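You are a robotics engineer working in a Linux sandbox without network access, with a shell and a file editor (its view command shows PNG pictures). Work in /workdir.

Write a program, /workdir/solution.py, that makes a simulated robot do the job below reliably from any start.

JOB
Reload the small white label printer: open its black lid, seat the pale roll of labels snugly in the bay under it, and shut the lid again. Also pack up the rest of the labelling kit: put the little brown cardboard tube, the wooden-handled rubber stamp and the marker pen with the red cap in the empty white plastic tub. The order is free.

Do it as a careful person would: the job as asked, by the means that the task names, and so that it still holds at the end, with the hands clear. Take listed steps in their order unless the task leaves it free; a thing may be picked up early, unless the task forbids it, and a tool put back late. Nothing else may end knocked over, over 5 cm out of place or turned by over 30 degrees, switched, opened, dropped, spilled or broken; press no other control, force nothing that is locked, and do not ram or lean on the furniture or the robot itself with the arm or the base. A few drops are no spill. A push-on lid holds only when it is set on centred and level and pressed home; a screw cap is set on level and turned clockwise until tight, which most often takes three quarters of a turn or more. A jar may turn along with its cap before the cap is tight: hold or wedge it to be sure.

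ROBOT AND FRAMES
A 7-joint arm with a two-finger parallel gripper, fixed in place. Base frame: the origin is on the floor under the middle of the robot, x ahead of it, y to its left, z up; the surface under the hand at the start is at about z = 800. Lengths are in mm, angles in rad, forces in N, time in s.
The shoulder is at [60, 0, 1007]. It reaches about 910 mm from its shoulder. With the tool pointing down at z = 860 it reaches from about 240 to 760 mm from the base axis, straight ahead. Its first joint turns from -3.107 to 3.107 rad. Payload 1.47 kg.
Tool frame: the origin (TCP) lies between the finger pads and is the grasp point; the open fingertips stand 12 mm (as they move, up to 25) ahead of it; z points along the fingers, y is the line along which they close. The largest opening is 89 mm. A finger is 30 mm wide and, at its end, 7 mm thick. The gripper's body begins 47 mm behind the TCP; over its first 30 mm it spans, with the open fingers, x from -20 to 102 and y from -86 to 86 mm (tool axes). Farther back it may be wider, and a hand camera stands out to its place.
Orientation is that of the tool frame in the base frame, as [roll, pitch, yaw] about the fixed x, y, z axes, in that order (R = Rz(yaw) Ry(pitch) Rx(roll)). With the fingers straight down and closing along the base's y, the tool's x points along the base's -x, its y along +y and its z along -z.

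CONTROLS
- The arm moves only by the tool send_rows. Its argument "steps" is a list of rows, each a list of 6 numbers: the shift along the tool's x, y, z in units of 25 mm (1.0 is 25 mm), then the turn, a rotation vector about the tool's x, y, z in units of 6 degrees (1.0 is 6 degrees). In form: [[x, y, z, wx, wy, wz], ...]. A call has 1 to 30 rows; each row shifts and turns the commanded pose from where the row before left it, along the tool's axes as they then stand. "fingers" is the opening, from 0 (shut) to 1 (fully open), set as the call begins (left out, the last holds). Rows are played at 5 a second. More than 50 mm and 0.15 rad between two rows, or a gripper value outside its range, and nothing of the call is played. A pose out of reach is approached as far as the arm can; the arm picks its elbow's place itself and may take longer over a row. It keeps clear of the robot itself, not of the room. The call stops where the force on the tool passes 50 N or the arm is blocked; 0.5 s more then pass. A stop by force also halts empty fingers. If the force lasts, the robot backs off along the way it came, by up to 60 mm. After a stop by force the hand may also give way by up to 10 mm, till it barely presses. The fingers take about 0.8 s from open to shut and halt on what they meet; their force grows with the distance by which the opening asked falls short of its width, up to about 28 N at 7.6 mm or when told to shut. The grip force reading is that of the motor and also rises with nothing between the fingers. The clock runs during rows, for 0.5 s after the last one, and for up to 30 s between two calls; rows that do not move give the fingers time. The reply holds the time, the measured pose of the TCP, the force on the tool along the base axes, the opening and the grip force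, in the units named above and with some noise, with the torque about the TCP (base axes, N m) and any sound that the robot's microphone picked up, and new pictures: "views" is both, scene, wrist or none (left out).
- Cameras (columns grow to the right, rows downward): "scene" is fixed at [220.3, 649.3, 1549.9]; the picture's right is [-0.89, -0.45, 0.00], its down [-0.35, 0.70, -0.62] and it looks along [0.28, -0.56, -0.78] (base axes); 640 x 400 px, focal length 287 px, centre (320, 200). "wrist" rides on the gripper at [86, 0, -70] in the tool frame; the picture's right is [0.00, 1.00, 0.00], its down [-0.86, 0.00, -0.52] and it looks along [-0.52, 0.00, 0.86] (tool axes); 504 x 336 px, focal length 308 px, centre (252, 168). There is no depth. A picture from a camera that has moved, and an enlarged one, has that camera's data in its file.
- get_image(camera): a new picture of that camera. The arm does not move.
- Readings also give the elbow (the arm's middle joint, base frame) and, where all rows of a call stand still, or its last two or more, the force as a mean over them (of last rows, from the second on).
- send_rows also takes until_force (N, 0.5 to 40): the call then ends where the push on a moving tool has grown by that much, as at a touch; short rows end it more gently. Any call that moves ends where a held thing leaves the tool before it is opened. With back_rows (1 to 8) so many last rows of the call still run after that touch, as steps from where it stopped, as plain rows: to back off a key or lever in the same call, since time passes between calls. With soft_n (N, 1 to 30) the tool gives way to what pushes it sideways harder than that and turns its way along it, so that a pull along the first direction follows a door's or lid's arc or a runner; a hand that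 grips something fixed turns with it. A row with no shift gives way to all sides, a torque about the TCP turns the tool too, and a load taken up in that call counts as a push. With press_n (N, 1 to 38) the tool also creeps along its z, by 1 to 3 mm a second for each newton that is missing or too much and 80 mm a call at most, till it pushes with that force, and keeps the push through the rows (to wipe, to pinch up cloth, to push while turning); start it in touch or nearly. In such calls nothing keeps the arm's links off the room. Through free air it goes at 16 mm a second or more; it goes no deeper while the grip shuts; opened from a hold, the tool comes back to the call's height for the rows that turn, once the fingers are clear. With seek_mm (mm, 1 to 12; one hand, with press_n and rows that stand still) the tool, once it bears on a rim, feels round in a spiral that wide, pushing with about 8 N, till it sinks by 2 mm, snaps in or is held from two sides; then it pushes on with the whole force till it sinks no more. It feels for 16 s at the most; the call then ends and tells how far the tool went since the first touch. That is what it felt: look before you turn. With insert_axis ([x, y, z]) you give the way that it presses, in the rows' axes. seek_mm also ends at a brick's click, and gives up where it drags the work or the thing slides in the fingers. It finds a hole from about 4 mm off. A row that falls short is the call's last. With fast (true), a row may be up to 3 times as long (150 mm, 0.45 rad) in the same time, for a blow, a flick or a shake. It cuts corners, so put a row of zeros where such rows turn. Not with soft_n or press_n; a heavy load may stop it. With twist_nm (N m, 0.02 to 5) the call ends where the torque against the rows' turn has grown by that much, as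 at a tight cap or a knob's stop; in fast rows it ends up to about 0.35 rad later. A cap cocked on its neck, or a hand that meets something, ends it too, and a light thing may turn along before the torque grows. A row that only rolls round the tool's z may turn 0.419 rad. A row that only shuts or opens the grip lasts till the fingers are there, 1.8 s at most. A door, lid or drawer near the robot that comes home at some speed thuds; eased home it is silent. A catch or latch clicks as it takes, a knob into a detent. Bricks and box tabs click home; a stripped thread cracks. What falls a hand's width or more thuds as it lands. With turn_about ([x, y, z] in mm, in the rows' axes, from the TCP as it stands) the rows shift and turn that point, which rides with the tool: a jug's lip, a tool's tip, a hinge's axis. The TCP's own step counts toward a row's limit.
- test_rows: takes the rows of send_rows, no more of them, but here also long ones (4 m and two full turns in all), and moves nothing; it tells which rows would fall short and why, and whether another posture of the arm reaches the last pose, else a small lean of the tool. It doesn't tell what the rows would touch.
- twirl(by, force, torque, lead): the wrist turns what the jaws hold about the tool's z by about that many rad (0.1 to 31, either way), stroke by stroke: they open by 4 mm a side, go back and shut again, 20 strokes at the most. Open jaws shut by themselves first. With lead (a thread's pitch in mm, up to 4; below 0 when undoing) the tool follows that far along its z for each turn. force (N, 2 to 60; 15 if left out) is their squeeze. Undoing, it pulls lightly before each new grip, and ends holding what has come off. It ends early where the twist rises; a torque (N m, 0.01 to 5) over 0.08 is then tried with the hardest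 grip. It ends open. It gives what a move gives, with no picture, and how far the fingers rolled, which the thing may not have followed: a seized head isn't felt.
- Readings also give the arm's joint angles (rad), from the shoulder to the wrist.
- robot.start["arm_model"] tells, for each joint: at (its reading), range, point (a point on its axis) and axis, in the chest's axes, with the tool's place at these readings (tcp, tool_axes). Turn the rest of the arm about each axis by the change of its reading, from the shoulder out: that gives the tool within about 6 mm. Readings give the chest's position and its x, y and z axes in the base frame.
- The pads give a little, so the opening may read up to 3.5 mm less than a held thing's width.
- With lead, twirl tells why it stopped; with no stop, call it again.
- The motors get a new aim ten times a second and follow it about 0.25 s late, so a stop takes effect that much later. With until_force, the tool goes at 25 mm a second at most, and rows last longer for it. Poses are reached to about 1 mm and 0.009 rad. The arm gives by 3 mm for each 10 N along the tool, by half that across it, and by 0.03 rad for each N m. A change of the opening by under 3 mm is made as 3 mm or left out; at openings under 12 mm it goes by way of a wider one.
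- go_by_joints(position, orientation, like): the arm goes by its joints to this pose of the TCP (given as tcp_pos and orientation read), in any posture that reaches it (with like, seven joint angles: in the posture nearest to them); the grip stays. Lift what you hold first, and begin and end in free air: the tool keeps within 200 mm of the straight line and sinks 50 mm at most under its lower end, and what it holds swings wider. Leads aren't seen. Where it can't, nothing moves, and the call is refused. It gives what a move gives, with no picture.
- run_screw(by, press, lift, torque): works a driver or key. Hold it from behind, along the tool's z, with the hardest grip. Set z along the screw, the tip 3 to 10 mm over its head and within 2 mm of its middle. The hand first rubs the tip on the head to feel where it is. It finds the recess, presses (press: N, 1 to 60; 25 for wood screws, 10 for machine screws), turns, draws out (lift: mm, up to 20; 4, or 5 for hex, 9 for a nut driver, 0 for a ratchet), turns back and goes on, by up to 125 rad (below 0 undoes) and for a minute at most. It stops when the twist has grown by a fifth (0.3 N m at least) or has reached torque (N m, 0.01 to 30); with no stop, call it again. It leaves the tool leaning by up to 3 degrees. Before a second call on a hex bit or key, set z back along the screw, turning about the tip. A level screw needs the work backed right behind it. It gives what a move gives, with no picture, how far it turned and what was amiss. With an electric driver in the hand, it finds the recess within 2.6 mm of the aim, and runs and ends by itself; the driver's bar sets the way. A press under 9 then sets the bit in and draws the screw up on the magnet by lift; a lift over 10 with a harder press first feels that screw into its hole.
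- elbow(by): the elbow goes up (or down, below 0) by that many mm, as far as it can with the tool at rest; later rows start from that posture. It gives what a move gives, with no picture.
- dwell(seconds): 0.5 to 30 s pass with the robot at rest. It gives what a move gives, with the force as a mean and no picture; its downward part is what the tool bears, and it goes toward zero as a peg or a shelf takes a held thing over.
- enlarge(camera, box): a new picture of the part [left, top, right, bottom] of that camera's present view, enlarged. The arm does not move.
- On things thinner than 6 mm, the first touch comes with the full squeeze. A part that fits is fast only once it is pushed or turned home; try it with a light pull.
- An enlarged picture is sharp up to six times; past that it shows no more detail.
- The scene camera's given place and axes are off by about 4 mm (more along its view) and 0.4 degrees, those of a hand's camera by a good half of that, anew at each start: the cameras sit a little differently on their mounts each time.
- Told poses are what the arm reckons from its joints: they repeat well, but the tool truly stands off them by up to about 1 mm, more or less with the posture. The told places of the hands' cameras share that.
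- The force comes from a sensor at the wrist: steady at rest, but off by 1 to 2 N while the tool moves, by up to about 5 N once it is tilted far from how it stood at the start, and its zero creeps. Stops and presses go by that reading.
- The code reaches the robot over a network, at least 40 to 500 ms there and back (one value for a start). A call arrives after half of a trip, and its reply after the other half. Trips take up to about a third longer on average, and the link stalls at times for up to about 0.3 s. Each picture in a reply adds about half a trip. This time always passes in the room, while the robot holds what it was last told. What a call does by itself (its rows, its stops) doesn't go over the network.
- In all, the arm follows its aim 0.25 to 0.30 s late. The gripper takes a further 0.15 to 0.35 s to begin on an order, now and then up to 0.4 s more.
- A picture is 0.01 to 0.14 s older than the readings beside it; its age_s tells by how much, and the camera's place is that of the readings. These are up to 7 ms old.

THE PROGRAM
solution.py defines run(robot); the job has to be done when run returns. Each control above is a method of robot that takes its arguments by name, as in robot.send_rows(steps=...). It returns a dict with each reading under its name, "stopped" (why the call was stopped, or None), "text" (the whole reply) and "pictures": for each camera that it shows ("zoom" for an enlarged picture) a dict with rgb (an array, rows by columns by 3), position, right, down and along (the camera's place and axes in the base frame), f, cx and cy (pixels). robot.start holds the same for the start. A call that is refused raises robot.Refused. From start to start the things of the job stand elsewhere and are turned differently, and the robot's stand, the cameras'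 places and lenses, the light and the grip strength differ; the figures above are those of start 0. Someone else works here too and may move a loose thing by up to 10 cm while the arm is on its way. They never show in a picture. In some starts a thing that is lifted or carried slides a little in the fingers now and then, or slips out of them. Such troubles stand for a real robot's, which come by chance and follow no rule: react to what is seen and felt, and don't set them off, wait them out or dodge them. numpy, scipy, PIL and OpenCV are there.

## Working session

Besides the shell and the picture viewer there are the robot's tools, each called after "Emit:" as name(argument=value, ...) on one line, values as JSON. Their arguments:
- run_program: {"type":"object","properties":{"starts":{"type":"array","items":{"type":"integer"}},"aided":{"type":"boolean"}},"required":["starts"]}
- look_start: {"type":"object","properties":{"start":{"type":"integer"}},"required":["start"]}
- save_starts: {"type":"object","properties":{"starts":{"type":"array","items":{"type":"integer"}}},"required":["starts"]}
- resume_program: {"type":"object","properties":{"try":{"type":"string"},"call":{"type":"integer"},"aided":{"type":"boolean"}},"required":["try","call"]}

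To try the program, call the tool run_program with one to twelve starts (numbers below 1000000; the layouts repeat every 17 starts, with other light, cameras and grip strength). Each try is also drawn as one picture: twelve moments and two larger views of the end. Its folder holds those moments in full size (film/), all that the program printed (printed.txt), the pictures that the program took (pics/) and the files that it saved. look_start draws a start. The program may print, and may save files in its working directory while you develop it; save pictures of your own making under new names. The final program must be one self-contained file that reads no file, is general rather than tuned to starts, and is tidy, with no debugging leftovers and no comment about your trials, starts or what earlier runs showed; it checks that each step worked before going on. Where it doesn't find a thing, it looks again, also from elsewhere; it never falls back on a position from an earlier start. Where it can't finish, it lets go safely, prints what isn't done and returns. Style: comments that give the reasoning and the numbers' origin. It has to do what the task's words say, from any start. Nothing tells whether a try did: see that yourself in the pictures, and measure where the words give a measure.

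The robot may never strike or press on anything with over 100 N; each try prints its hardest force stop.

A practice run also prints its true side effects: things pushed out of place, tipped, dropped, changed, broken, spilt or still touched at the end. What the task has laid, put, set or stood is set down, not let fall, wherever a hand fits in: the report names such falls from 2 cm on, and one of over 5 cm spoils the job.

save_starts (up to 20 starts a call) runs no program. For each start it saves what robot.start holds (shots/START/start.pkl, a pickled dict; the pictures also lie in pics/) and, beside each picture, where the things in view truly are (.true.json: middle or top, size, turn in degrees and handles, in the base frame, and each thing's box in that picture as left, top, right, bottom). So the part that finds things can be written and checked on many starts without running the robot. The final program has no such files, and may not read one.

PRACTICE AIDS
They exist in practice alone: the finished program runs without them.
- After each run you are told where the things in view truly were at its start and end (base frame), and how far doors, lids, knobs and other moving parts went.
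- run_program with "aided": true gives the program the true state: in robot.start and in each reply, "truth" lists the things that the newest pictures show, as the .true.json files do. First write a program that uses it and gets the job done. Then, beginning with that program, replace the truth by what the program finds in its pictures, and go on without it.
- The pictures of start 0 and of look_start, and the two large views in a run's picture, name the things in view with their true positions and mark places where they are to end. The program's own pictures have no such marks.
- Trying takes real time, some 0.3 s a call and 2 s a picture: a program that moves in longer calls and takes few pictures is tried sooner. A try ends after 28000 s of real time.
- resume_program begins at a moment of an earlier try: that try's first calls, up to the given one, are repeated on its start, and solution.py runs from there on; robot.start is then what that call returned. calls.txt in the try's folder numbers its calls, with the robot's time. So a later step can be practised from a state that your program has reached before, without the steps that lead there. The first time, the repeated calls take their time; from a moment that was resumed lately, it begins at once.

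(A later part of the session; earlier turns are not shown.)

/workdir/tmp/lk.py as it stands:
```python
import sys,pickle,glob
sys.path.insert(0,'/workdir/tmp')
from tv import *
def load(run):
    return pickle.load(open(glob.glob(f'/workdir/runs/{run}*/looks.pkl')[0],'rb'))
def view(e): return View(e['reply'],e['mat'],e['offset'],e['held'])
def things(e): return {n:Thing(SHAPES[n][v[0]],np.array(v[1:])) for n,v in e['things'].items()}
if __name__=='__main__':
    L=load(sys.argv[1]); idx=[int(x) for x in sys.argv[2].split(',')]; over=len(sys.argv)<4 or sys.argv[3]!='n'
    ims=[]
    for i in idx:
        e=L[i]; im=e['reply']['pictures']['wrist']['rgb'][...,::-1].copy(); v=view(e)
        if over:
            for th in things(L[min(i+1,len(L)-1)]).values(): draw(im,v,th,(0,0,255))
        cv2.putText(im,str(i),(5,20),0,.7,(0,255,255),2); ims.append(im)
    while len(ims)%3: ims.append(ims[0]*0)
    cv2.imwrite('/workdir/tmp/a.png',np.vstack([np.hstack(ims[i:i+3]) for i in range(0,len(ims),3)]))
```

Emit:
run_program(starts=[17,18,21], aided=true)

```text
start 17: the program ran to its end; ended at 313 s after 164 calls; force stops 0; side effects: marker is still touched; picture: runs/014_start17/film.png
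truly, at the start (base frame, mm): label roll lid middle [436.0, -33.0, 876.0], turned to -0.0 degrees (shut 0.0, open 105.0); label roll middle [321.0, 138.0, 824.0], turned -111.0 degrees; spent roll core middle [541.0, -10.0, 806.0], turned 85.0 degrees; empty white tub middle [691.0, -128.0, 830.0], turned 86.0 degrees; rubber stamp middle [528.0, 367.0, 839.0], turned 121.0 degrees; marker pen middle [422.0, 123.0, 809.0], turned 88.0 degrees; label printer middle [386.0, -29.0, 836.0], turned -94.0 degrees
truly, at the end (base frame, mm): label roll lid middle [436.0, -33.0, 876.0], turned to -0.0 degrees (shut 0.0, open 105.0); label roll middle [321.0, 138.0, 824.0], turned -111.0 degrees; spent roll core middle [541.0, -10.0, 806.0], turned 85.0 degrees; empty white tub middle [691.0, -128.0, 830.0], turned 86.0 degrees; rubber stamp middle [528.0, 367.0, 839.0], turned 121.0 degrees; marker pen middle [431.0, -34.0, 933.0], turned -2.0 degrees; label printer middle [386.0, -29.0, 836.0], turned -94.0 degrees; avocado middle [559.0, -272.0, 942.0], turned -142.0 degrees; avocado middle [611.0, -254.0, 921.0], turned 109.0 degrees; avocado middle [600.0, -275.0, 977.0], turned 76.0 degrees; avocado middle [649.0, -238.0, 955.0], turned 87.0 degrees; avocado middle [524.0, -319.0, 953.0], turned 118.0 degrees; lime middle [675.0, 124.0, 829.0], turned 169.0 degrees; avocado middle [552.0, -325.0, 905.0], turned -82.0 degrees; avocado middle [638.0, -288.0, 958.0], turned 78.0 degrees; avocado middle [583.0, -337.0, 955.0], turned 97.0 degrees
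truly, parts that move: label roll lid turns from 0 (shut) to 105 (open) degrees: -0 at the start, -0 to -0 on the way, -0 at the end; water mister trigger turns from 0 (shut) to 20 (open) degrees: -0 at the start, -0 to -0 on the way, -0 at the end
64 s: the tub is not where it was
125 s: the tub is nowhere to be seen
188 s: the tub is nowhere to be seen
250 s: the tub is nowhere to be seen
pen touch 28.9
260 s: the pen met something on its way down
pen touch 27.1
268 s: the pen met something on its way down
pen touch 27.2
275 s: the pen met something on its way down
pen touch 26.8
283 s: the pen met something on its way down
pen touch 26.7
290 s: the pen met something on its way down
pen touch 26.4
298 s: the pen met something on its way down
pen touch 26.0
305 s: the pen met something on its way down
pen touch 25.9
312 s: the pen met something on its way down

start 18: the program ran to its end; ended at 422 s after 226 calls; force stops 0; side effects: stamp is still touched; picture: runs/014_start18/film.png
truly, at the start (base frame, mm): label roll lid middle [457.0, 78.0, 876.0], turned to -0.0 degrees (shut 0.0, open 105.0); label roll middle [427.0, 195.0, 824.0], turned 135.0 degrees; spent roll core middle [541.0, 311.0, 806.0], turned -110.0 degrees; empty white tub middle [593.0, 44.0, 830.0], turned 101.0 degrees; rubber stamp middle [410.0, 449.0, 839.0], turned 165.0 degrees; marker pen middle [464.0, 557.0, 809.0], turned 11.0 degrees; label printer middle [408.0, 77.0, 836.0], turned -89.0 degrees; lime middle [684.0, 253.0, 829.0], turned 174.0 degrees; lime middle [714.0, 283.0, 856.0], turned -168.0 degrees; lime middle [671.0, 310.0, 828.0], turned -141.0 degrees; lime middle [706.0, 331.0, 853.0], turned -49.0 degrees; dark cucumber middle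 [693.0, 167.0, 817.0], turned 155.0 degrees; lime middle [674.0, 363.0, 831.0], turned 102.0 degrees; lime tub middle [704.0, 311.0, 835.0], turned 94.0 degrees; lime middle [734.0, 257.0, 823.0], turned 147.0 degrees; lime middle [733.0, 310.0, 824.0], turned 98.0 degrees
truly, at the end (base frame, mm): label roll lid middle [457.0, 78.0, 876.0], turned to -0.0 degrees (shut 0.0, open 105.0); label roll middle [427.0, 195.0, 824.0], turned 135.0 degrees; empty white tub middle [592.0, 42.0, 830.0], turned 101.0 degrees; rubber stamp middle [535.0, 540.0, 1125.0], turned 159.0 degrees; water mister trigger middle [393.0, 716.0, 980.0], turned to -0.0 degrees (shut 0.0, open 20.0); avocado middle [700.0, 522.0, 859.0], turned 71.0 degrees; avocado middle [661.0, 560.0, 833.0], turned 14.0 degrees; avocado middle [661.0, 481.0, 835.0], turned -6.0 degrees; water mister middle [393.0, 747.0, 912.0], turned 91.0 degrees; avocado tub middle [701.0, 521.0, 835.0], turned 91.0 degrees; avocado middle [736.0, 572.0, 832.0], turned -92.0 degrees; avocado middle [742.0, 489.0, 831.0], turned -128.0 degrees; lime middle [674.0, 363.0, 831.0], turned 102.0 degrees; lime middle [706.0, 331.0, 853.0], turned -49.0 degrees; lime middle [729.0, 371.0, 831.0], turned 164.0 degrees; lime middle [671.0, 310.0, 828.0], turned -141.0 degrees
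truly, parts that move: label roll lid turns from 0 (shut) to 105 (open) degrees: -0 at the start, -0 to -0 on the way, -0 at the end; water mister trigger turns from 0 (shut) to 20 (open) degrees: -0 at the start, -0 to -0 on the way, -0 at the end
pen touch -0.3
96 s: the tub is not where it was
tube touch -2.4
154 s: the tub is not where it was
179 s: the tub is not where it was
204 s: the tub is not where it was
229 s: the tub is not where it was
256 s: the tub is not where it was
281 s: the tub is not where it was
306 s: the tub is not where it was
332 s: the tub is not where it was
337 s: a move ended early: the arm fell short
338 s: a move ended early: the arm fell short
341 s: a move ended early: the arm fell short
342 s: a move ended early: the arm fell short
344 s: the printer is not where it was
422 s: the printer is nowhere to be seen

start 21: the program ran to its end; ended at 378 s after 201 calls; force stops 0; side effects: cucumber was pushed out of place; cucumber was pushed out of place; cucumber was pushed out of place; cucumber was pushed out of place; paper core was dropped, not set down; picture: runs/014_start21/film.png
truly, at the start (base frame, mm): label roll lid middle [525.0, 95.0, 876.0], turned to -0.0 degrees (shut 0.0, open 105.0); label roll middle [485.0, 183.0, 824.0], turned 170.0 degrees; spent roll core middle [622.0, 171.0, 806.0], turned 38.0 degrees; empty white tub middle [787.0, 21.0, 830.0], turned 91.0 degrees; rubber stamp middle [400.0, 191.0, 839.0], turned -178.0 degrees; marker pen middle [434.0, 347.0, 809.0], turned 22.0 degrees; label printer middle [476.0, 95.0, 836.0], turned -89.0 degrees
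truly, at the end (base frame, mm): label roll lid middle [579.0, 99.0, 916.0], turned to 103.5 degrees (shut 0.0, open 105.0); label roll middle [485.0, 183.0, 824.0], turned 170.0 degrees; label roll bay top [529.0, 97.0, 814.0], turned -89.0 degrees; spent roll core middle [433.0, -126.0, 806.0], turned -40.0 degrees; empty white tub middle [787.0, 10.0, 830.0], turned 98.0 degrees; rubber stamp middle [400.0, 191.0, 839.0], turned -178.0 degrees; marker pen middle [818.0, 26.0, 816.0], turned 95.0 degrees; label printer middle [476.0, 96.0, 836.0], turned -89.0 degrees; avocado middle [668.0, -133.0, 942.0], turned -137.0 degrees; avocado middle [718.0, -111.0, 921.0], turned 113.0 degrees; avocado middle [637.0, -183.0, 953.0], turned 123.0 degrees; avocado middle [709.0, -133.0, 977.0], turned 81.0 degrees; avocado middle [755.0, -92.0, 955.0], turned 92.0 degrees; lime middle [751.0, 271.0, 829.0], turned 174.0 degrees; avocado middle [747.0, -143.0, 958.0], turned 82.0 degrees; dark cucumber middle [795.0, -47.0, 832.0], turned 175.0 degrees
truly, parts that move: label roll lid turns from 0 (shut) to 105 (open) degrees: -0 at the start, -0 to 103.5 on the way, 103.5 at the end; water mister trigger turns from 0 (shut) to 20 (open) degrees: -0 at the start, -0 to -0 on the way, -0 at the end
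pen touch -3.4
84 s: the tub is not where it was
137 s: the tub is nowhere to be seen
175 s: a move ended early: stopped in row 5: the held thing left the tool; th
232 s: the tub is nowhere to be seen
white 0.05
white 0.0
265 s: the lid did not open
white 0.0
277 s: the fingers missed the lid's tab
white 0.0
294 s: the fingers missed the lid's tab
white 0.0
310 s: the fingers missed the lid's tab
white 0.0
327 s: the fingers missed the lid's tab
white 0.0
343 s: the fingers missed the lid's tab
white 0.0
359 s: the fingers missed the lid's tab
white 0.0
375 s: the fingers missed the lid's tab
```

```bash
cd /workdir && grep -h -B1 "FIT tub " runs/014_start17/log.txt | head -40 | cut -c1-120; echo; grep -h "LOOK\|FIT tub " runs/014_start18/log.txt | sed -n 8,50p | cut -c1-120; echo; grep -h "LOOK\|FIT tub \|FIT printer" runs/014_start21/log.txt | sed -n '8,30p;85,110p' | cut -c1-120
```

```text
   FIT printer [0] 0.85 seen 1.00 [384.7 -31.4 800.   -0.1] err -1.3 -2.4 0.1
   FIT tub [0] 0.87 seen 0.94 [ 689.1 -130.8  800.     1.5] err -1.9 -2.8 -0.3
--
LOOK 9 mat [ 4.49 -0.04 -0.13] in hand [ 6.   1.5 22.1]
   FIT tub [0] 0.65 seen 0.68 [ 686.6 -126.1  800.     1.5] err -4.4 1.9 1.4
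   FIT tub [0] 0.22 seen 0.48 [ 686.6 -185.4  800.     2. ] err -4.4 -57.4 29.3
--
LOOK 10 mat [ 4.63 -0.04 -0.13] in hand [ 6.4  1.3 22.5]
   FIT tub [0] 0.46 seen 0.56 [ 687.9 -128.5  800.     1.5] err -3.1 -0.5 -0.1
   FIT tub [0] 0.21 seen 0.38 [ 686.6 -191.5  800.     1.9] err -4.4 -63.5 20.4
--
LOOK 11 mat [ 4.53 -0.03 -0.12] in hand [ 6.1  0.9 21.7]
   FIT tub [0] 0.28 seen 0.54 [707.4 -97.9 800.    2.6] err 16.4 30.1 64.8
--
LOOK 13 mat [ 4.41 -0.03 -0.13] in hand [ 5.9  0.9 22.1]
   FIT tub [0] 0.18 seen 0.67 [ 691.5 -169.5  800.     1.2] err 0.5 -41.5 -16.6
--
LOOK 15 mat [ 4.51 -0.03 -0.13] in hand [ 4.1  1.5 20.5]
   FIT tub [0] 0.46 seen 0.57 [ 668.3 -102.4  800.    -0. ] err -22.7 25.6 -88.3
--
LOOK 16 mat [ 4.51 -0.04 -0.13] in hand [ 4.   1.5 20.5]
   FIT tub [0] 0.58 seen 0.62 [ 710.9 -151.6  800.     0.1] err 19.9 -23.6 -79.5
--
LOOK 18 mat [ 4.46 -0.03 -0.13] in hand [ 4.3  0.4 20.1]
   FIT tub [0] 0.28 seen 0.78 [ 709.9 -101.5  800.     2.9] err 18.9 26.5 77.6
--
LOOK 19 mat [ 4.58 -0.03 -0.12] in hand [ 2.8  1.7 19.8]
   FIT tub [0] 0.76 seen 0.39 [ 404.5 -364.9  800.    -0.1] err -286.5 -236.9 -89.8
--
LOOK 21 mat [ 4.55 -0.03 -0.12] in hand [ 3.9  1.  19.7]
   FIT tub [0] 0.39 seen 0.61 [394.8 517.1 800.   -0.1] err -296.2 645.1 -89.5
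--
LOOK 22 mat [ 4.55 -0.03 -0.12] in hand [ 3.2  1.3 20. ]
   FIT tub [0] 0.85 seen 0.25 [893.2 642.4 800.    1.5] err 202.2 770.4 -0.9
--
LOOK 23 mat [ 4.52 -0.04 -0.13] in hand [ 3.4  1.4 20.4]
   FIT tub [0] 0.56 seen 0.49 [539.5 517.8 800.    3.1] err -151.5 645.8 89.6
--
LOOK 24 mat [ 4.57 -0.03 -0.12] in hand [ 3.1  0.9 19.6]
   FIT tub [0] 0.16 seen 0.79 [508.9 542.  800.    1.7] err -182.1 670.0 10.1

LOOK 6 mat [ 4.67 -0.01 -0.08] 
LOOK 7 mat [ 4.65 -0.01 -0.08] 
LOOK 8 mat [ 4.57 -0.01 -0.09] 
   FIT tub [0] 0.90 seen 0.90 [591.3  43.3 800.    1.8] err -1.7 -0.7 0.6
LOOK 9 mat [ 4.68 -0.01 -0.09] 
LOOK 10 mat [ 4.69 -0.01 -0.09] 
LOOK 11 mat [ 4.65 -0.01 -0.09] in hand [ 3.3  1.5 21.6]
   FIT tub [0] 0.95 seen 0.71 [591.5  45.2 800.    1.8] err -1.5 1.2 0.0
LOOK 12 mat [ 4.6  -0.01 -0.08] in hand [ 2.8  0.9 21.5]
   FIT tub [0] 0.72 seen 0.60 [591.1  45.2 800.    1.8] err -1.9 1.2 -0.6
LOOK 13 mat [ 4.71 -0.01 -0.08] 
LOOK 14 mat [ 4.78 -0.01 -0.09] 
LOOK 15 mat [ 4.6  -0.01 -0.09] 
LOOK 16 mat [ 4.69 -0.01 -0.08] in hand [ 1.1  0.1 20.9]
   FIT tub [0] 0.66 seen 0.56 [589.5  45.7 800.    1.8] err -3.5 1.7 -0.0
   FIT tub [0] 0.77 seen 0.43 [597.3   7.6 800.    1.8] err 4.3 -36.4 0.0
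LOOK 17 mat [ 4.73 -0.01 -0.08] in hand [ 1.6  0.4 21. ]
   FIT tub [0] 0.55 seen 0.44 [589.5  45.6 800.    1.7] err -3.5 1.6 -1.6
   FIT tub [0] 0.06 seen 0.08 [488.1 -78.8 800.    1.4] err -104.9 -122.8 -19.1
LOOK 18 mat [ 4.71 -0.01 -0.09] in hand [ 0.7  0.4 20.8]
LOOK 19 mat [ 4.66 -0.01 -0.09] in hand [ 1.9 -0.1 20.9]
   FIT tub [0] 0.87 seen 0.79 [591.8  44.5 800.    1.8] err -1.2 0.5 -0.5
LOOK 20 mat [ 4.68 -0.01 -0.08] in hand [ 0.9  0.  20.4]
   FIT tub [0] 0.68 seen 0.50 [563.8  61.7 800.    0.2] err -29.2 17.7 -87.2
LOOK 21 mat [ 4.63 -0.01 -0.09] in hand [ 1.1 -0.3 20.4]
   FIT tub [0] 0.86 seen 0.38 [572.6  11.6 800.    0.2] err -20.4 -32.4 -87.1
LOOK 22 mat [ 4.74 -0.01 -0.08] in hand [ 1.6 -0.4 20.9]
   FIT tub [0] 0.72 seen 0.46 [610.8  70.7 800.    0.1] err 17.8 26.7 86.6
LOOK 23 mat [ 4.69 -0.01 -0.08] in hand [ 1.9 -0.3 20.8]
   FIT tub [0] 0.93 seen 1.00 [593.4  42.  800.    1.8] err 0.4 -2.0 0.0
LOOK 24 mat [ 4.76 -0.01 -0.08] in hand [ 1.   0.9 20.6]
   FIT tub [0] 0.67 seen 0.44 [590.3  45.9 800.    1.7] err -2.7 1.9 -1.1
   FIT tub [0] 0.70 seen 0.33 [597.4   4.5 800.    1.7] err 4.4 -39.5 -1.8
LOOK 25 mat [ 4.74 -0.01 -0.08] in hand [ 1.6 -0.2 20.8]
LOOK 26 mat [ 4.7  -0.01 -0.08] 
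LOOK 27 mat [ 4.62 -0.01 -0.08] 
LOOK 28 mat [ 4.65 -0.01 -0.09] 
LOOK 29 mat [ 4.7  -0.01 -0.08] in hand [ 1.4 -0.1 33.4]
   FIT tub [0] 0.61 seen 0.52 [591.4  43.5 800.    1.8] err -0.6 1.5 0.2
   FIT tub [0] 0.26 seen 0.31 [651.2  89.8 800.    2.3] err 59.2 47.8 30.4
LOOK 30 mat [ 4.69 -0.02 -0.08] in hand [ 1.9  0.  33.7]
   FIT tub [0] 0.52 seen 0.45 [590.7  43.5 800.    1.8] err -1.3 1.5 0.5
   FIT tub [0] 0.47 seen 0.38 [617.8  22.4 800.    0.2] err 25.8 -19.6 -88.3

LOOK 5 mat [ 4.71 -0.04 -0.07] 
   FIT printer [0] 0.74 seen 1.00 [476.5  95.6 800.   -0. ] err 0.5 0.6 -1.9
LOOK 6 mat [ 4.75 -0.04 -0.07] 
   FIT printer [0] 0.82 seen 1.00 [479.1  92.6 800.    0. ] err 3.1 -2.4 -0.5
LOOK 7 mat [ 4.77 -0.04 -0.08] 
LOOK 8 mat [ 4.75 -0.04 -0.08] 
LOOK 9 mat [ 4.72 -0.1  -0.08] in hand [ 2.7  1.4 18.4]
LOOK 10 mat [ 4.9  -0.11 -0.09] in hand [ 2.6  0.9 17.9]
LOOK 11 mat [ 4.86 -0.11 -0.08] 
LOOK 12 mat [ 4.68 -0.04 -0.07] 
LOOK 13 mat [ 4.8  -0.04 -0.07] 
LOOK 14 mat [ 4.74 -0.06 -0.08] in hand [-0.5 -0.1 24. ]
   FIT tub [0] 0.34 seen 0.72 [786.6  10.1 800.    1.7] err -0.4 0.1 0.4
   FIT tub [0] 0.26 seen 0.42 [777.6  68.5 800.    1.8] err -9.4 58.5 2.9
LOOK 15 mat [ 4.73 -0.04 -0.08] in hand [ 0.3 -0.3 23.4]
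   FIT tub [0] 0.27 seen 0.75 [822.7  42.6 800.    0.1] err 35.7 32.6 89.0
LOOK 16 mat [ 4.74 -0.04 -0.08] in hand [-0.3 -0.  23.8]
LOOK 17 mat [ 4.66 -0.04 -0.08] in hand [ 0.1  0.5 23.5]
   FIT tub [0] 0.14 seen 0.77 [785.1  39.7 800.    1.2] err -1.9 29.7 -29.2
LOOK 18 mat [ 4.77 -0.04 -0.08] in hand [ 0.1  0.  24.1]
   FIT tub [0] 0.38 seen 1.00 [789.8  10.3 800.    1.7] err 2.8 0.3 0.0
LOOK 19 mat [ 4.7  -0.04 -0.09] in hand [ 0.   0.3 23.1]
   FIT tub [0] 0.40 seen 0.46 [784.8  36.7 800.    1.7] err -2.2 26.7 1.8
LOOK 51 mat [ 4.77 -0.04 -0.07] 
   FIT printer [0] 0.82 seen 1.00 [476.6  94.6 800.    0. ] err 0.6 -0.4 -0.1
LOOK 52 mat [ 4.85 -0.04 -0.07] 
   FIT printer [0] 0.81 seen 1.00 [476.3  94.4 800.    0. ] err 0.3 -0.6 -0.5
LOOK 53 mat [ 4.79 -0.04 -0.07] 
   FIT printer [0] 0.78 seen 0.74 [476.6  95.6 800.    0. ] err 0.6 0.6 -0.0
LOOK 54 mat [ 4.9  -0.04 -0.07] 
   FIT printer [0] 0.77 seen 1.00 [475.7  96.9 800.    0. ] err -0.3 0.9 0.2
LOOK 55 mat [ 4.73 -0.04 -0.08] 
   FIT printer [0] 0.77 seen 1.00 [475.7  96.6 800.    0. ] err -0.3 0.6 -0.0
LOOK 56 mat [ 4.78 -0.04 -0.07] 
   FIT printer [0] 0.80 seen 1.00 [475.7  96.8 800.    0. ] err -0.3 0.8 0.1
LOOK 57 mat [ 4.77 -0.04 -0.07] 
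   FIT printer [0] 0.79 seen 0.72 [475.5  96.7 800.    0. ] err -0.5 0.7 0.2
LOOK 58 mat [ 4.8  -0.04 -0.08] 
   FIT printer [0] 0.74 seen 1.00 [475.5  97.2 800.    0. ] err -0.5 1.2 0.3
LOOK 59 mat [ 4.77 -0.04 -0.07] 
   FIT printer [0] 0.79 seen 1.00 [475.7  97.  800.    0. ] err -0.3 1.0 -0.0
LOOK 60 mat [ 4.82 -0.04 -0.07] 
   FIT printer [0] 0.79 seen 0.70 [475.7  96.7 800.    0. ] err -0.3 0.7 0.2
LOOK 61 mat [ 4.75 -0.04 -0.08] 
   FIT printer [0] 0.75 seen 1.00 [475.6  97.4 800.    0. ] err -0.4 1.4 0.4
LOOK 62 mat [ 4.86 -0.04 -0.07] 
   FIT printer [0] 0.80 seen 1.00 [475.8  96.6 800.    0. ] err -0.2 0.6 -0.0
LOOK 63 mat [ 4.9  -0.04 -0.07] 
   FIT printer [0] 0.80 seen 0.74 [475.8  97.2 800.    0. ] err -0.2 1.2 -0.0
```

View /workdir/runs/014_start21/film.png

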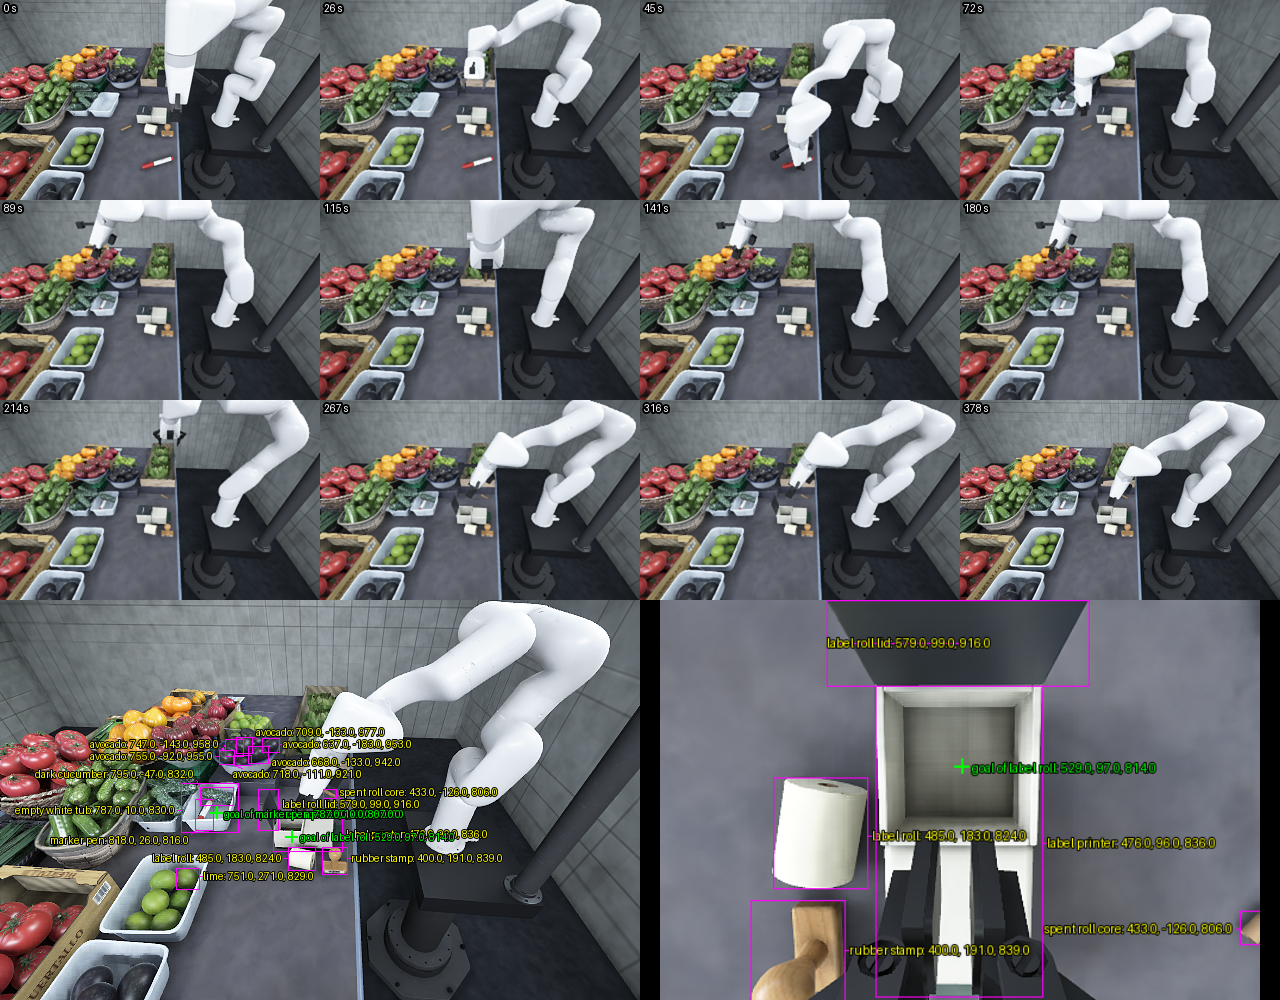

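```bash
cd /workdir && grep -v FIT runs/014_start21/log.txt | sed -n 28,48p | cut -c1-170; cd tmp; python lk.py 014_start21 3,9,10,11,14,18 n; cp a.png b1.png; python lk.py 014_start17 9,10,11 n; cp a.png b2.png;  python lk.py 014_start18 16,17,30 n; python -c "
import cv2,numpy as np
cv2.imwrite('a.png',np.vstack([cv2.imread(f) for f in ('b1.png','b2.png','a.png')]))"
```

```text
LOOK 8 mat [ 4.75 -0.04 -0.08] 
t44.8 tcp[431.3 347.1 826.8] h21 l[-0.  0.] F[0.2, -0.3, -0.1] w39.1 g0.0 q[ 0.3  0.3  0.4  2.1 -0.2  0.8  0.5]  joints allow a turn about the tool's z of=[2.618, -4.014]
t47.0 tcp[431.1 347.3 826.9] h21 l[-0.  0.] F[0.0, -0.1, 0.1] w16.7 g20.9 q[ 0.3  0.3  0.4  2.1 -0.2  0.8  0.5]  joints allow a turn about the tool's z of=[2.618, -4.014]
t48.1 tcp[431.  347.6 907.4] h21 l[-0.  0.] F[0.1, -0.3, -0.4] w16.7 g21.0 q[ 0.3  0.2  0.5  2.  -0.1  1.   0.5]  joints allow a turn about the tool's z of=[2.618, -4.014
t51.9 tcp[808.2  20.5 949.3] h92 l[25.  1.] F[-0.4, -0.3, -0.4] w16.7 g21.0 q[-0.2  0.7  0.3  1.2 -0.3  0.8 -1.4]  joints allow a turn about the tool's z of=[4.887, -1.74
t52.8 tcp[807.2  21.  948.2] h92 l[24.  1.] F[0.0, 0.1, -0.6] w16.7 g20.6 q[-0.2  0.7  0.3  1.2 -0.3  0.8 -1.4]  joints allow a turn about the tool's z of=[4.887, -1.745]
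LOOK 9 mat [ 4.72 -0.1  -0.08] in hand [ 2.7  1.4 18.4]
t54.1 tcp[808.9  24.  900.5] h92 l[24.  1.] F[-0.4, -0.1, -0.4] w16.7 g20.7 q[-0.2  0.8  0.3  1.3 -0.4  0.7 -1.4]  joints allow a turn about the tool's z of=[5.061, -1.92
t54.9 tcp[809.1  24.1 901. ] h92 l[24.  1.] F[-0.5, 0.3, -0.5] w16.7 g20.7 q[-0.2  0.8  0.3  1.3 -0.4  0.7 -1.4]  joints allow a turn about the tool's z of=[5.061, -1.92]
LOOK 10 mat [ 4.9  -0.11 -0.09] in hand [ 2.6  0.9 17.9]
t57.9 tcp[809.5  22.3 848.5] h92 l[24.  1.] F[0.0, 0.0, -0.3] w16.7 g20.9 q[-0.2  0.9  0.3  1.3 -0.4  0.6 -1.4]  joints allow a turn about the tool's z of=[5.061, -1.92]
t60.7 tcp[810.3  23.3 832.6] h93 l[24.  1.] F[0.1, -0.2, 0.5] w16.7 g20.1 q[-0.2  0.9  0.3  1.3 -0.4  0.6 -1.4] stopped in row 9: the force on the tool changed by as much
t62.4 tcp[810.4  23.2 833.7] h93 l[24.  1.] F[-0.3, -0.4, -0.8] w16.7 g20.6 q[-0.2  0.9  0.3  1.3 -0.4  0.6 -1.4]  joints allow a turn about the tool's z of=[5.061, -1.92
t64.4 tcp[810.   23.6 834.7] h93 l[24.  1.] F[0.8, 0.2, 1.3] w26.5 g0.0 q[-0.2  0.9  0.3  1.3 -0.4  0.6 -1.4]  joints allow a turn about the tool's z of=[5.061, -1.92]
t65.7 tcp[809.1  23.9 942.7] h93 l[24.  1.] F[0.1, -0.1, -0.9] w26.5 g0.0 q[-0.2  0.8  0.4  1.2 -0.3  0.8 -1.4]  joints allow a turn about the tool's z of=[4.887, -1.745]
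t66.5 tcp[809.7  23.3 943.7] h93 l[24.  1.] F[-0.1, -0.1, -0.3] w26.5 g0.0 q[-0.2  0.8  0.4  1.2 -0.3  0.8 -1.4]  joints allow a turn about the tool's z of=[4.887, -1.745
LOOK 11 mat [ 4.86 -0.11 -0.08] 
t71.6 tcp[621.4 167.  939.5] h37 l[9. 7.] F[-0.3, 0.0, -0.3] w33.7 g0.1 q[-0.1  0.3  0.4  1.8 -0.   0.8 -0.4]  joints allow a turn about the tool's z of=[3.491, -3.316]
t72.4 tcp[621.5 167.1 939.7] h37 l[9. 7.] F[-0.3, 0.1, -0.3] w33.7 g0.1 q[-0.1  0.3  0.4  1.8 -0.   0.8 -0.4]  joints allow a turn about the tool's z of=[3.491, -3.316]
LOOK 12 mat [ 4.68 -0.04 -0.07] 
t73.6 tcp[618.1 168.8 870.3] h37 l[10.  7.] F[-0.2, 0.2, 0.0] w33.7 g0.1 q[-0.   0.4  0.3  1.9 -0.1  0.7 -0.3]  joints allow a turn about the tool's z of=[3.665, -3.316]
```

View /workdir/tmp/a.png

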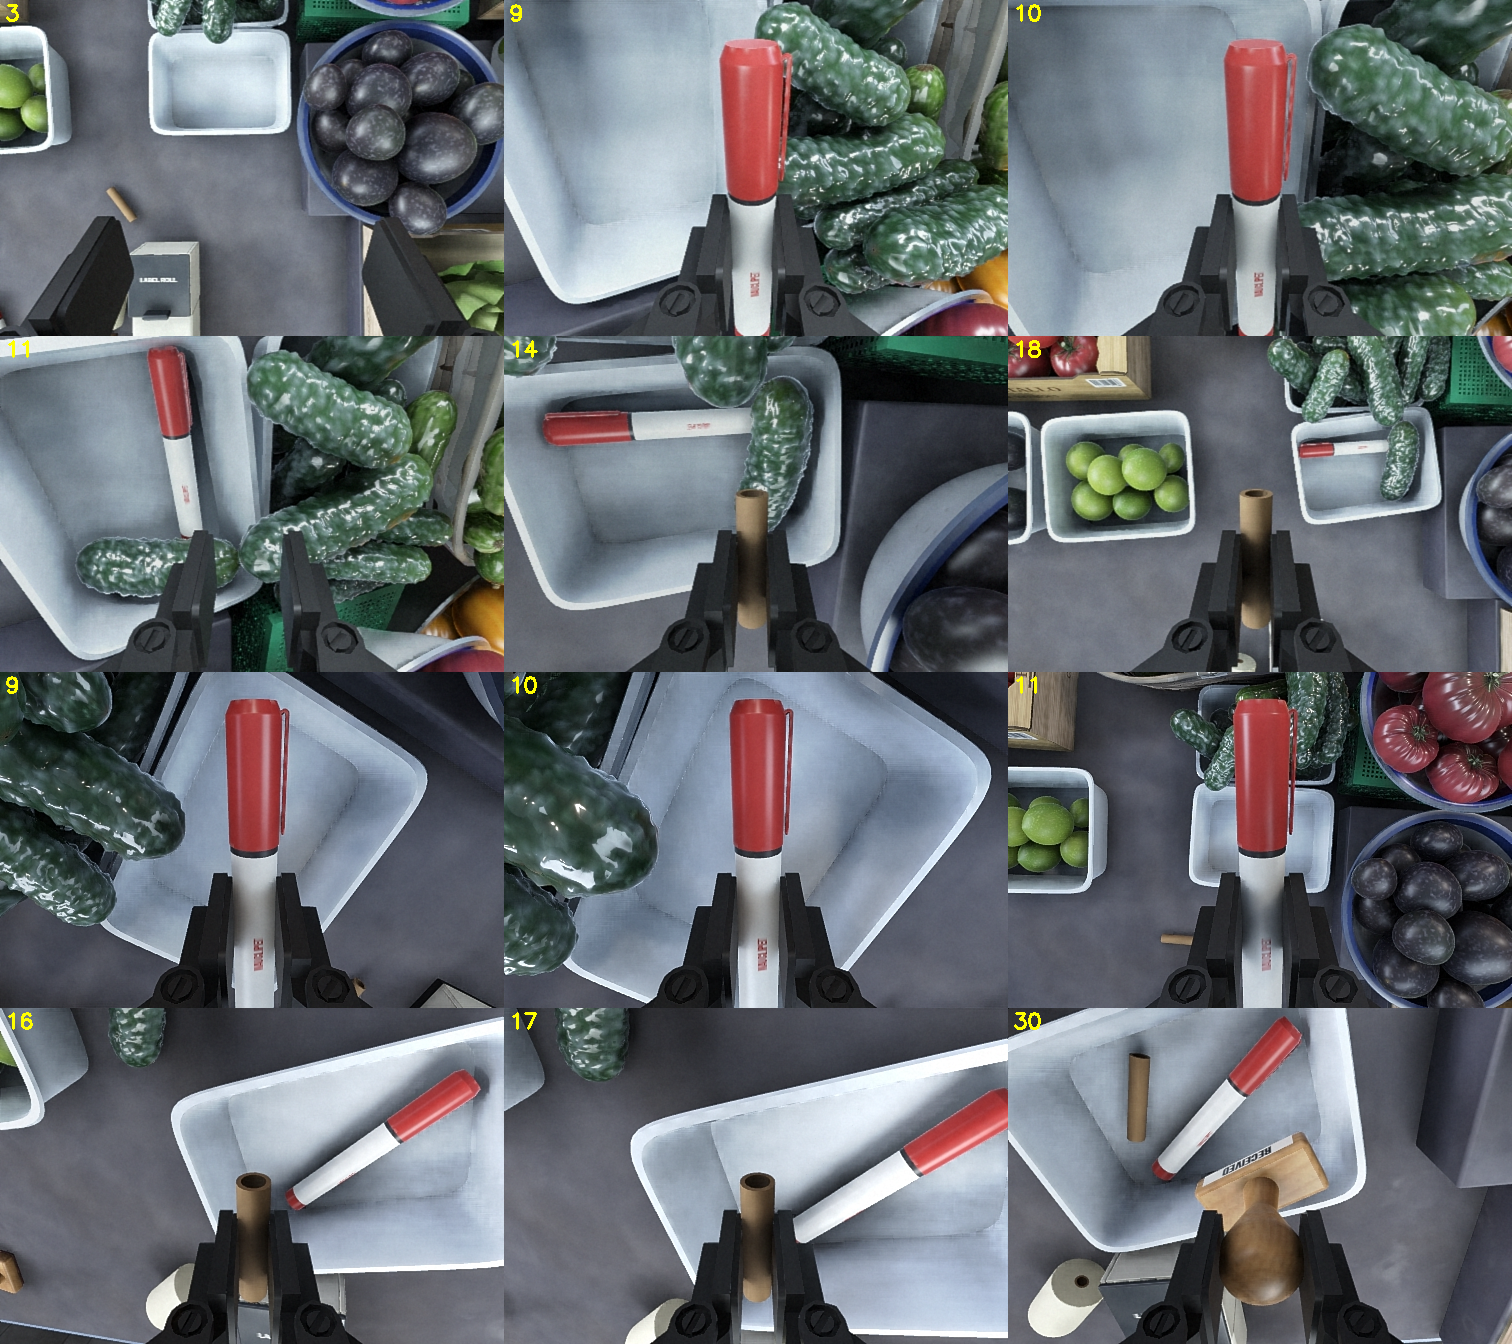

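```bash
cd /workdir && sed -i 's/  joints allow.*//' runs/014_*/log.txt; grep -v FIT runs/014_start21/log.txt | grep -B14 -A3 "held thing" | cut -c1-170; grep "in hand" runs/014_start21/log.txt | awk '{print $(NF-2),$(NF-1),$NF}' | tr '\n' ' '; echo; grep -v FIT runs/014_start18/log.txt | awk '/^t33[0-9]/,/^t345/' | cut -c1-170 | head -20; python - <<'E'
import pickle
L=pickle.load(open('/workdir/runs/014_start21/looks.pkl','rb'))
print(L[12]['reply']['text'][:900])
E
```

```text
t155.4 tcp[ 584.6 -234.9 1156.6] h-23 l[ 29. -13.] F[0.3, -0.4, -0.3] w11.9 g22.5 q[-0.6 -0.1  0.1  1.8  0.   0.9 -0. ]
LOOK 32 mat [ 4.69 -0.04 -0.09] in hand [-2.1  0.1 27.5]
t159.3 tcp[ 612.3  330.3 1157.3] h-0 l[31.  0.] F[0.0, -0.3, -0.5] w11.9 g21.9 q[ 0.   0.3  0.8  1.4 -0.6  1.2  0.9]
t160.1 tcp[ 612.3  330.2 1157.6] h-0 l[31.  0.] F[0.1, -0.3, -0.2] w11.9 g22.6 q[ 0.   0.3  0.8  1.4 -0.6  1.2  0.9]
LOOK 33 mat [ 4.66 -0.04 -0.08] in hand [-2.7  0.4 27.1]
t163.4 tcp[ 362.1    0.1 1155.6] h0 l[31. -0.] F[0.1, -0.2, -0.4] w11.9 g22.4 q[-0.1 -1.   0.1  2.5  0.1  1.2 -0.1]
t164.3 tcp[ 362.4    0.4 1155.7] h0 l[31. -0.] F[0.1, -0.2, -0.4] w11.9 g21.7 q[-0.1 -1.   0.1  2.5  0.1  1.2 -0.1]
LOOK 34 mat [ 4.82 -0.04 -0.07] in hand [-2.5 -0.6 28.5]
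t168.8 tcp[ 417.5  187.6 1155.8] h-86 l[  2. -31.] F[0.9, -0.5, 0.3] w11.9 g22.1 q[-1.  -0.3  1.5  1.5 -0.2  1.8  1.9]
t169.7 tcp[ 417.5  187.7 1155.9] h-86 l[  2. -31.] F[0.9, -0.5, 0.4] w11.9 g22.0 q[-1.  -0.3  1.5  1.5 -0.2  1.8  1.9]
LOOK 35 mat [ 4.72 -0.04 -0.08] in hand [-2.   0.3 27.9]
t172.5 tcp[ 416.2 -162.7 1156.1] h-86 l[  3. -31.] F[0.7, -0.2, 0.4] w11.9 g22.6 q[-0.7 -0.5  0.4  2.  -0.3  1.3  1.3]
t173.3 tcp[ 416.3 -162.6 1156.4] h-86 l[  3. -31.] F[0.8, -0.2, 0.4] w11.9 g22.7 q[-0.7 -0.5  0.4  2.  -0.3  1.3  1.3]
LOOK 36 mat [ 4.71 -0.05 -0.08] in hand [-2.5  0.3 28.2]
t174.9 tcp[ 402.6  -67.  1156.2] h-65 l[ 10. -24.] F[1.1, 0.0, 0.3] w3.1 g0.0 q[-0.5 -0.6  0.4  2.1 -0.2  1.4  1. ] stopped in row 5: the held thing left the tool; the co
t179.7 tcp[ 752.7   23.7 1155.6] h0 l[31.  0.] F[0.2, 0.1, -0.2] w88.4 g0.0 q[-0.3  0.4  0.5  1.2 -0.3  1.   0.2]
t181.3 tcp[ 752.8   23.2 1155.6] h0 l[31.  0.] F[0.4, -0.1, -0.2] w88.4 g0.2 q[-0.3  0.4  0.5  1.2 -0.3  1.   0.2]
LOOK 37 mat [ 4.76 -0.04 -0.08] 
2.7 1.4 18.4] 2.6 0.9 17.9] -0.1 24. ] 0.3 -0.3 23.4] [-0.3 -0. 23.8] 0.1 0.5 23.5] 0.1 0. 24.1] 0. 0.3 23.1] [-0. -0.3 23.5] [-0.6 -0.4 23.5] [-0.5 -0.2 24.2] 0.1 -0.1 23.6] [-0.9 0.1 25.1] [-0.7 0.3 24.8] [-0.8 0.1 24.9] [-1.5 0.2 26.1] [-2.5 -0.6 27.3] [-2. 0.4 27.3] [-1.7 0.2 27.3] 0.1 27. ] [-2.1 0.1 27.5] [-2.7 0.4 27.1] [-2.5 -0.6 28.5] [-2. 0.3 27.9] [-2.5 0.3 28.2] 
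t330.8 tcp[571.3   2.7 941.3] h-4 l[-0.  0.] F[-0.5, 0.1, -1.0] w31.2 g22.0 q[-2.3 -0.3  2.2  1.9  0.3  1.1 -0.1]
t331.6 tcp[571.2   3.1 941.4] h-4 l[-0.  0.] F[-0.3, 0.1, -0.7] w31.2 g21.6 q[-2.3 -0.3  2.2  1.9  0.3  1.1 -0.1]
LOOK 79 mat [ 4.78 -0.02 -0.08] in hand [ 1.   0.2 33.4]
t332.9 tcp[571.8   3.1 950.3] h-4 l[-0.  0.] F[-0.6, 0.1, -0.9] w31.2 g21.7 q[-2.2 -0.3  2.2  1.9  0.2  1.1 -0.1]
t334.9 tcp[434.5  77.1 983. ] h1 l[ 0. -0.] F[-0.3, 0.4, -0.4] w31.2 g21.2 q[-2.1  0.4  2.4  2.3 -0.3  1.2  0.4]
t335.8 tcp[434.5  76.8 982.7] h1 l[ 0. -0.] F[-0.2, 0.1, -0.7] w31.2 g21.4 q[-2.1  0.4  2.4  2.3 -0.3  1.2  0.4]
LOOK 80 mat [ 4.72 -0.01 -0.08] in hand [ 0.5 -0.2 33.7]
t336.7 tcp[462.9  79.8 957.2] h1 l[1. 0.] F[5.7, 0.0, 10.8] w31.2 g21.4 q[-2.1  0.3  2.3  2.3 -0.2  1.1  0.4]
t337.9 tcp[427.7  77.8 975.3] h0 l[-1. -0.] F[-0.5, 0.0, -0.3] w31.2 g22.0 q[-2.1  0.4  2.4  2.3 -0.3  1.2  0.5]
t339.2 tcp[431.8  79.7 983.9] h1 l[0. 0.] F[-0.3, 0.1, -0.4] w31.2 g21.5 q[-2.1  0.4  2.4  2.3 -0.3  1.2  0.5]
t340.0 tcp[431.8  79.7 983.8] h1 l[0. 0.] F[-0.3, 0.1, -0.3] w31.2 g21.8 q[-2.1  0.4  2.4  2.3 -0.3  1.2  0.5]
LOOK 81 mat [ 4.71 -0.01 -0.08] in hand [-7.   0.7 30.8]
t340.9 tcp[462.6  86.5 955.4] h1 l[0. 0.] F[5.7, 0.1, 10.4] w30.8 g21.3 q[-2.1  0.3  2.3  2.3 -0.2  1.1  0.4]
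t342.2 tcp[427.7  86.1 976.3] h1 l[-1. -0.] F[-0.3, 0.1, -0.7] w30.8 g21.3 q[-2.1  0.4  2.4  2.3 -0.3  1.2  0.5]
t343.4 tcp[432.6  86.5 983.6] h1 l[-0.  0.] F[-0.1, 0.3, -0.6] w30.8 g20.6 q[-2.1  0.4  2.4  2.3 -0.3  1.2  0.5]
t344.2 tcp[432.5  86.5 983.4] h1 l[-0.  0.] F[-0.1, 0.3, -0.6] w30.8 g20.9 q[-2.1  0.4  2.4  2.3 -0.3  1.2  0.5]
LOOK 82 mat [ 4.67 -0.01 -0.08] in hand [-8.5  0.4 28.4]
t346.4 tcp[ 369.9   85.4 1156.1] h0 l[31.  0.] F[-0.3, 0.1, 0.3] w30.8 g21.5 q[-2.3  1.   2.9  2.4 -0.5  1.3  0.7]
t347.2 tcp[ 370.1   85.5 1156. ] h0 l[31.  0.] F[-0.5, 0.1, 0.3] w30.8 g21.3 q[-2.3  1.   2.9  2.4 -0.5  1.3  0.7]
LOOK 83 mat [ 4.74 -0.01 -0.08] in hand [-8.3  0.5 28.9]
time_s: 72.4
tcp_pos: [621.5, 167.1, 939.7]
orientation: [-3.138, -0.207, 0.649]
contact_force: [-0.3, 0.1, -0.3]
mean force: [-0.26, 0.06, -0.28]
wrist_torque: [0.02, -0.05, 0.0]
width: 33.7
finger_force: 0.1
joint angles: [-0.058, 0.29, 0.356, 1.833, -0.028, 0.845, -0.36]
elbow: [192.1, 11.0, 1274.0]
joints allow a turn about the tool's z of: [3.491, -3.316]
chest position: [0.2, -0.1, 1006.9]
chest axes: [[1.0, 0.0, 0.0], [0.0, 1.0, 0.0], [0.0, 0.0, 1.0]]
```

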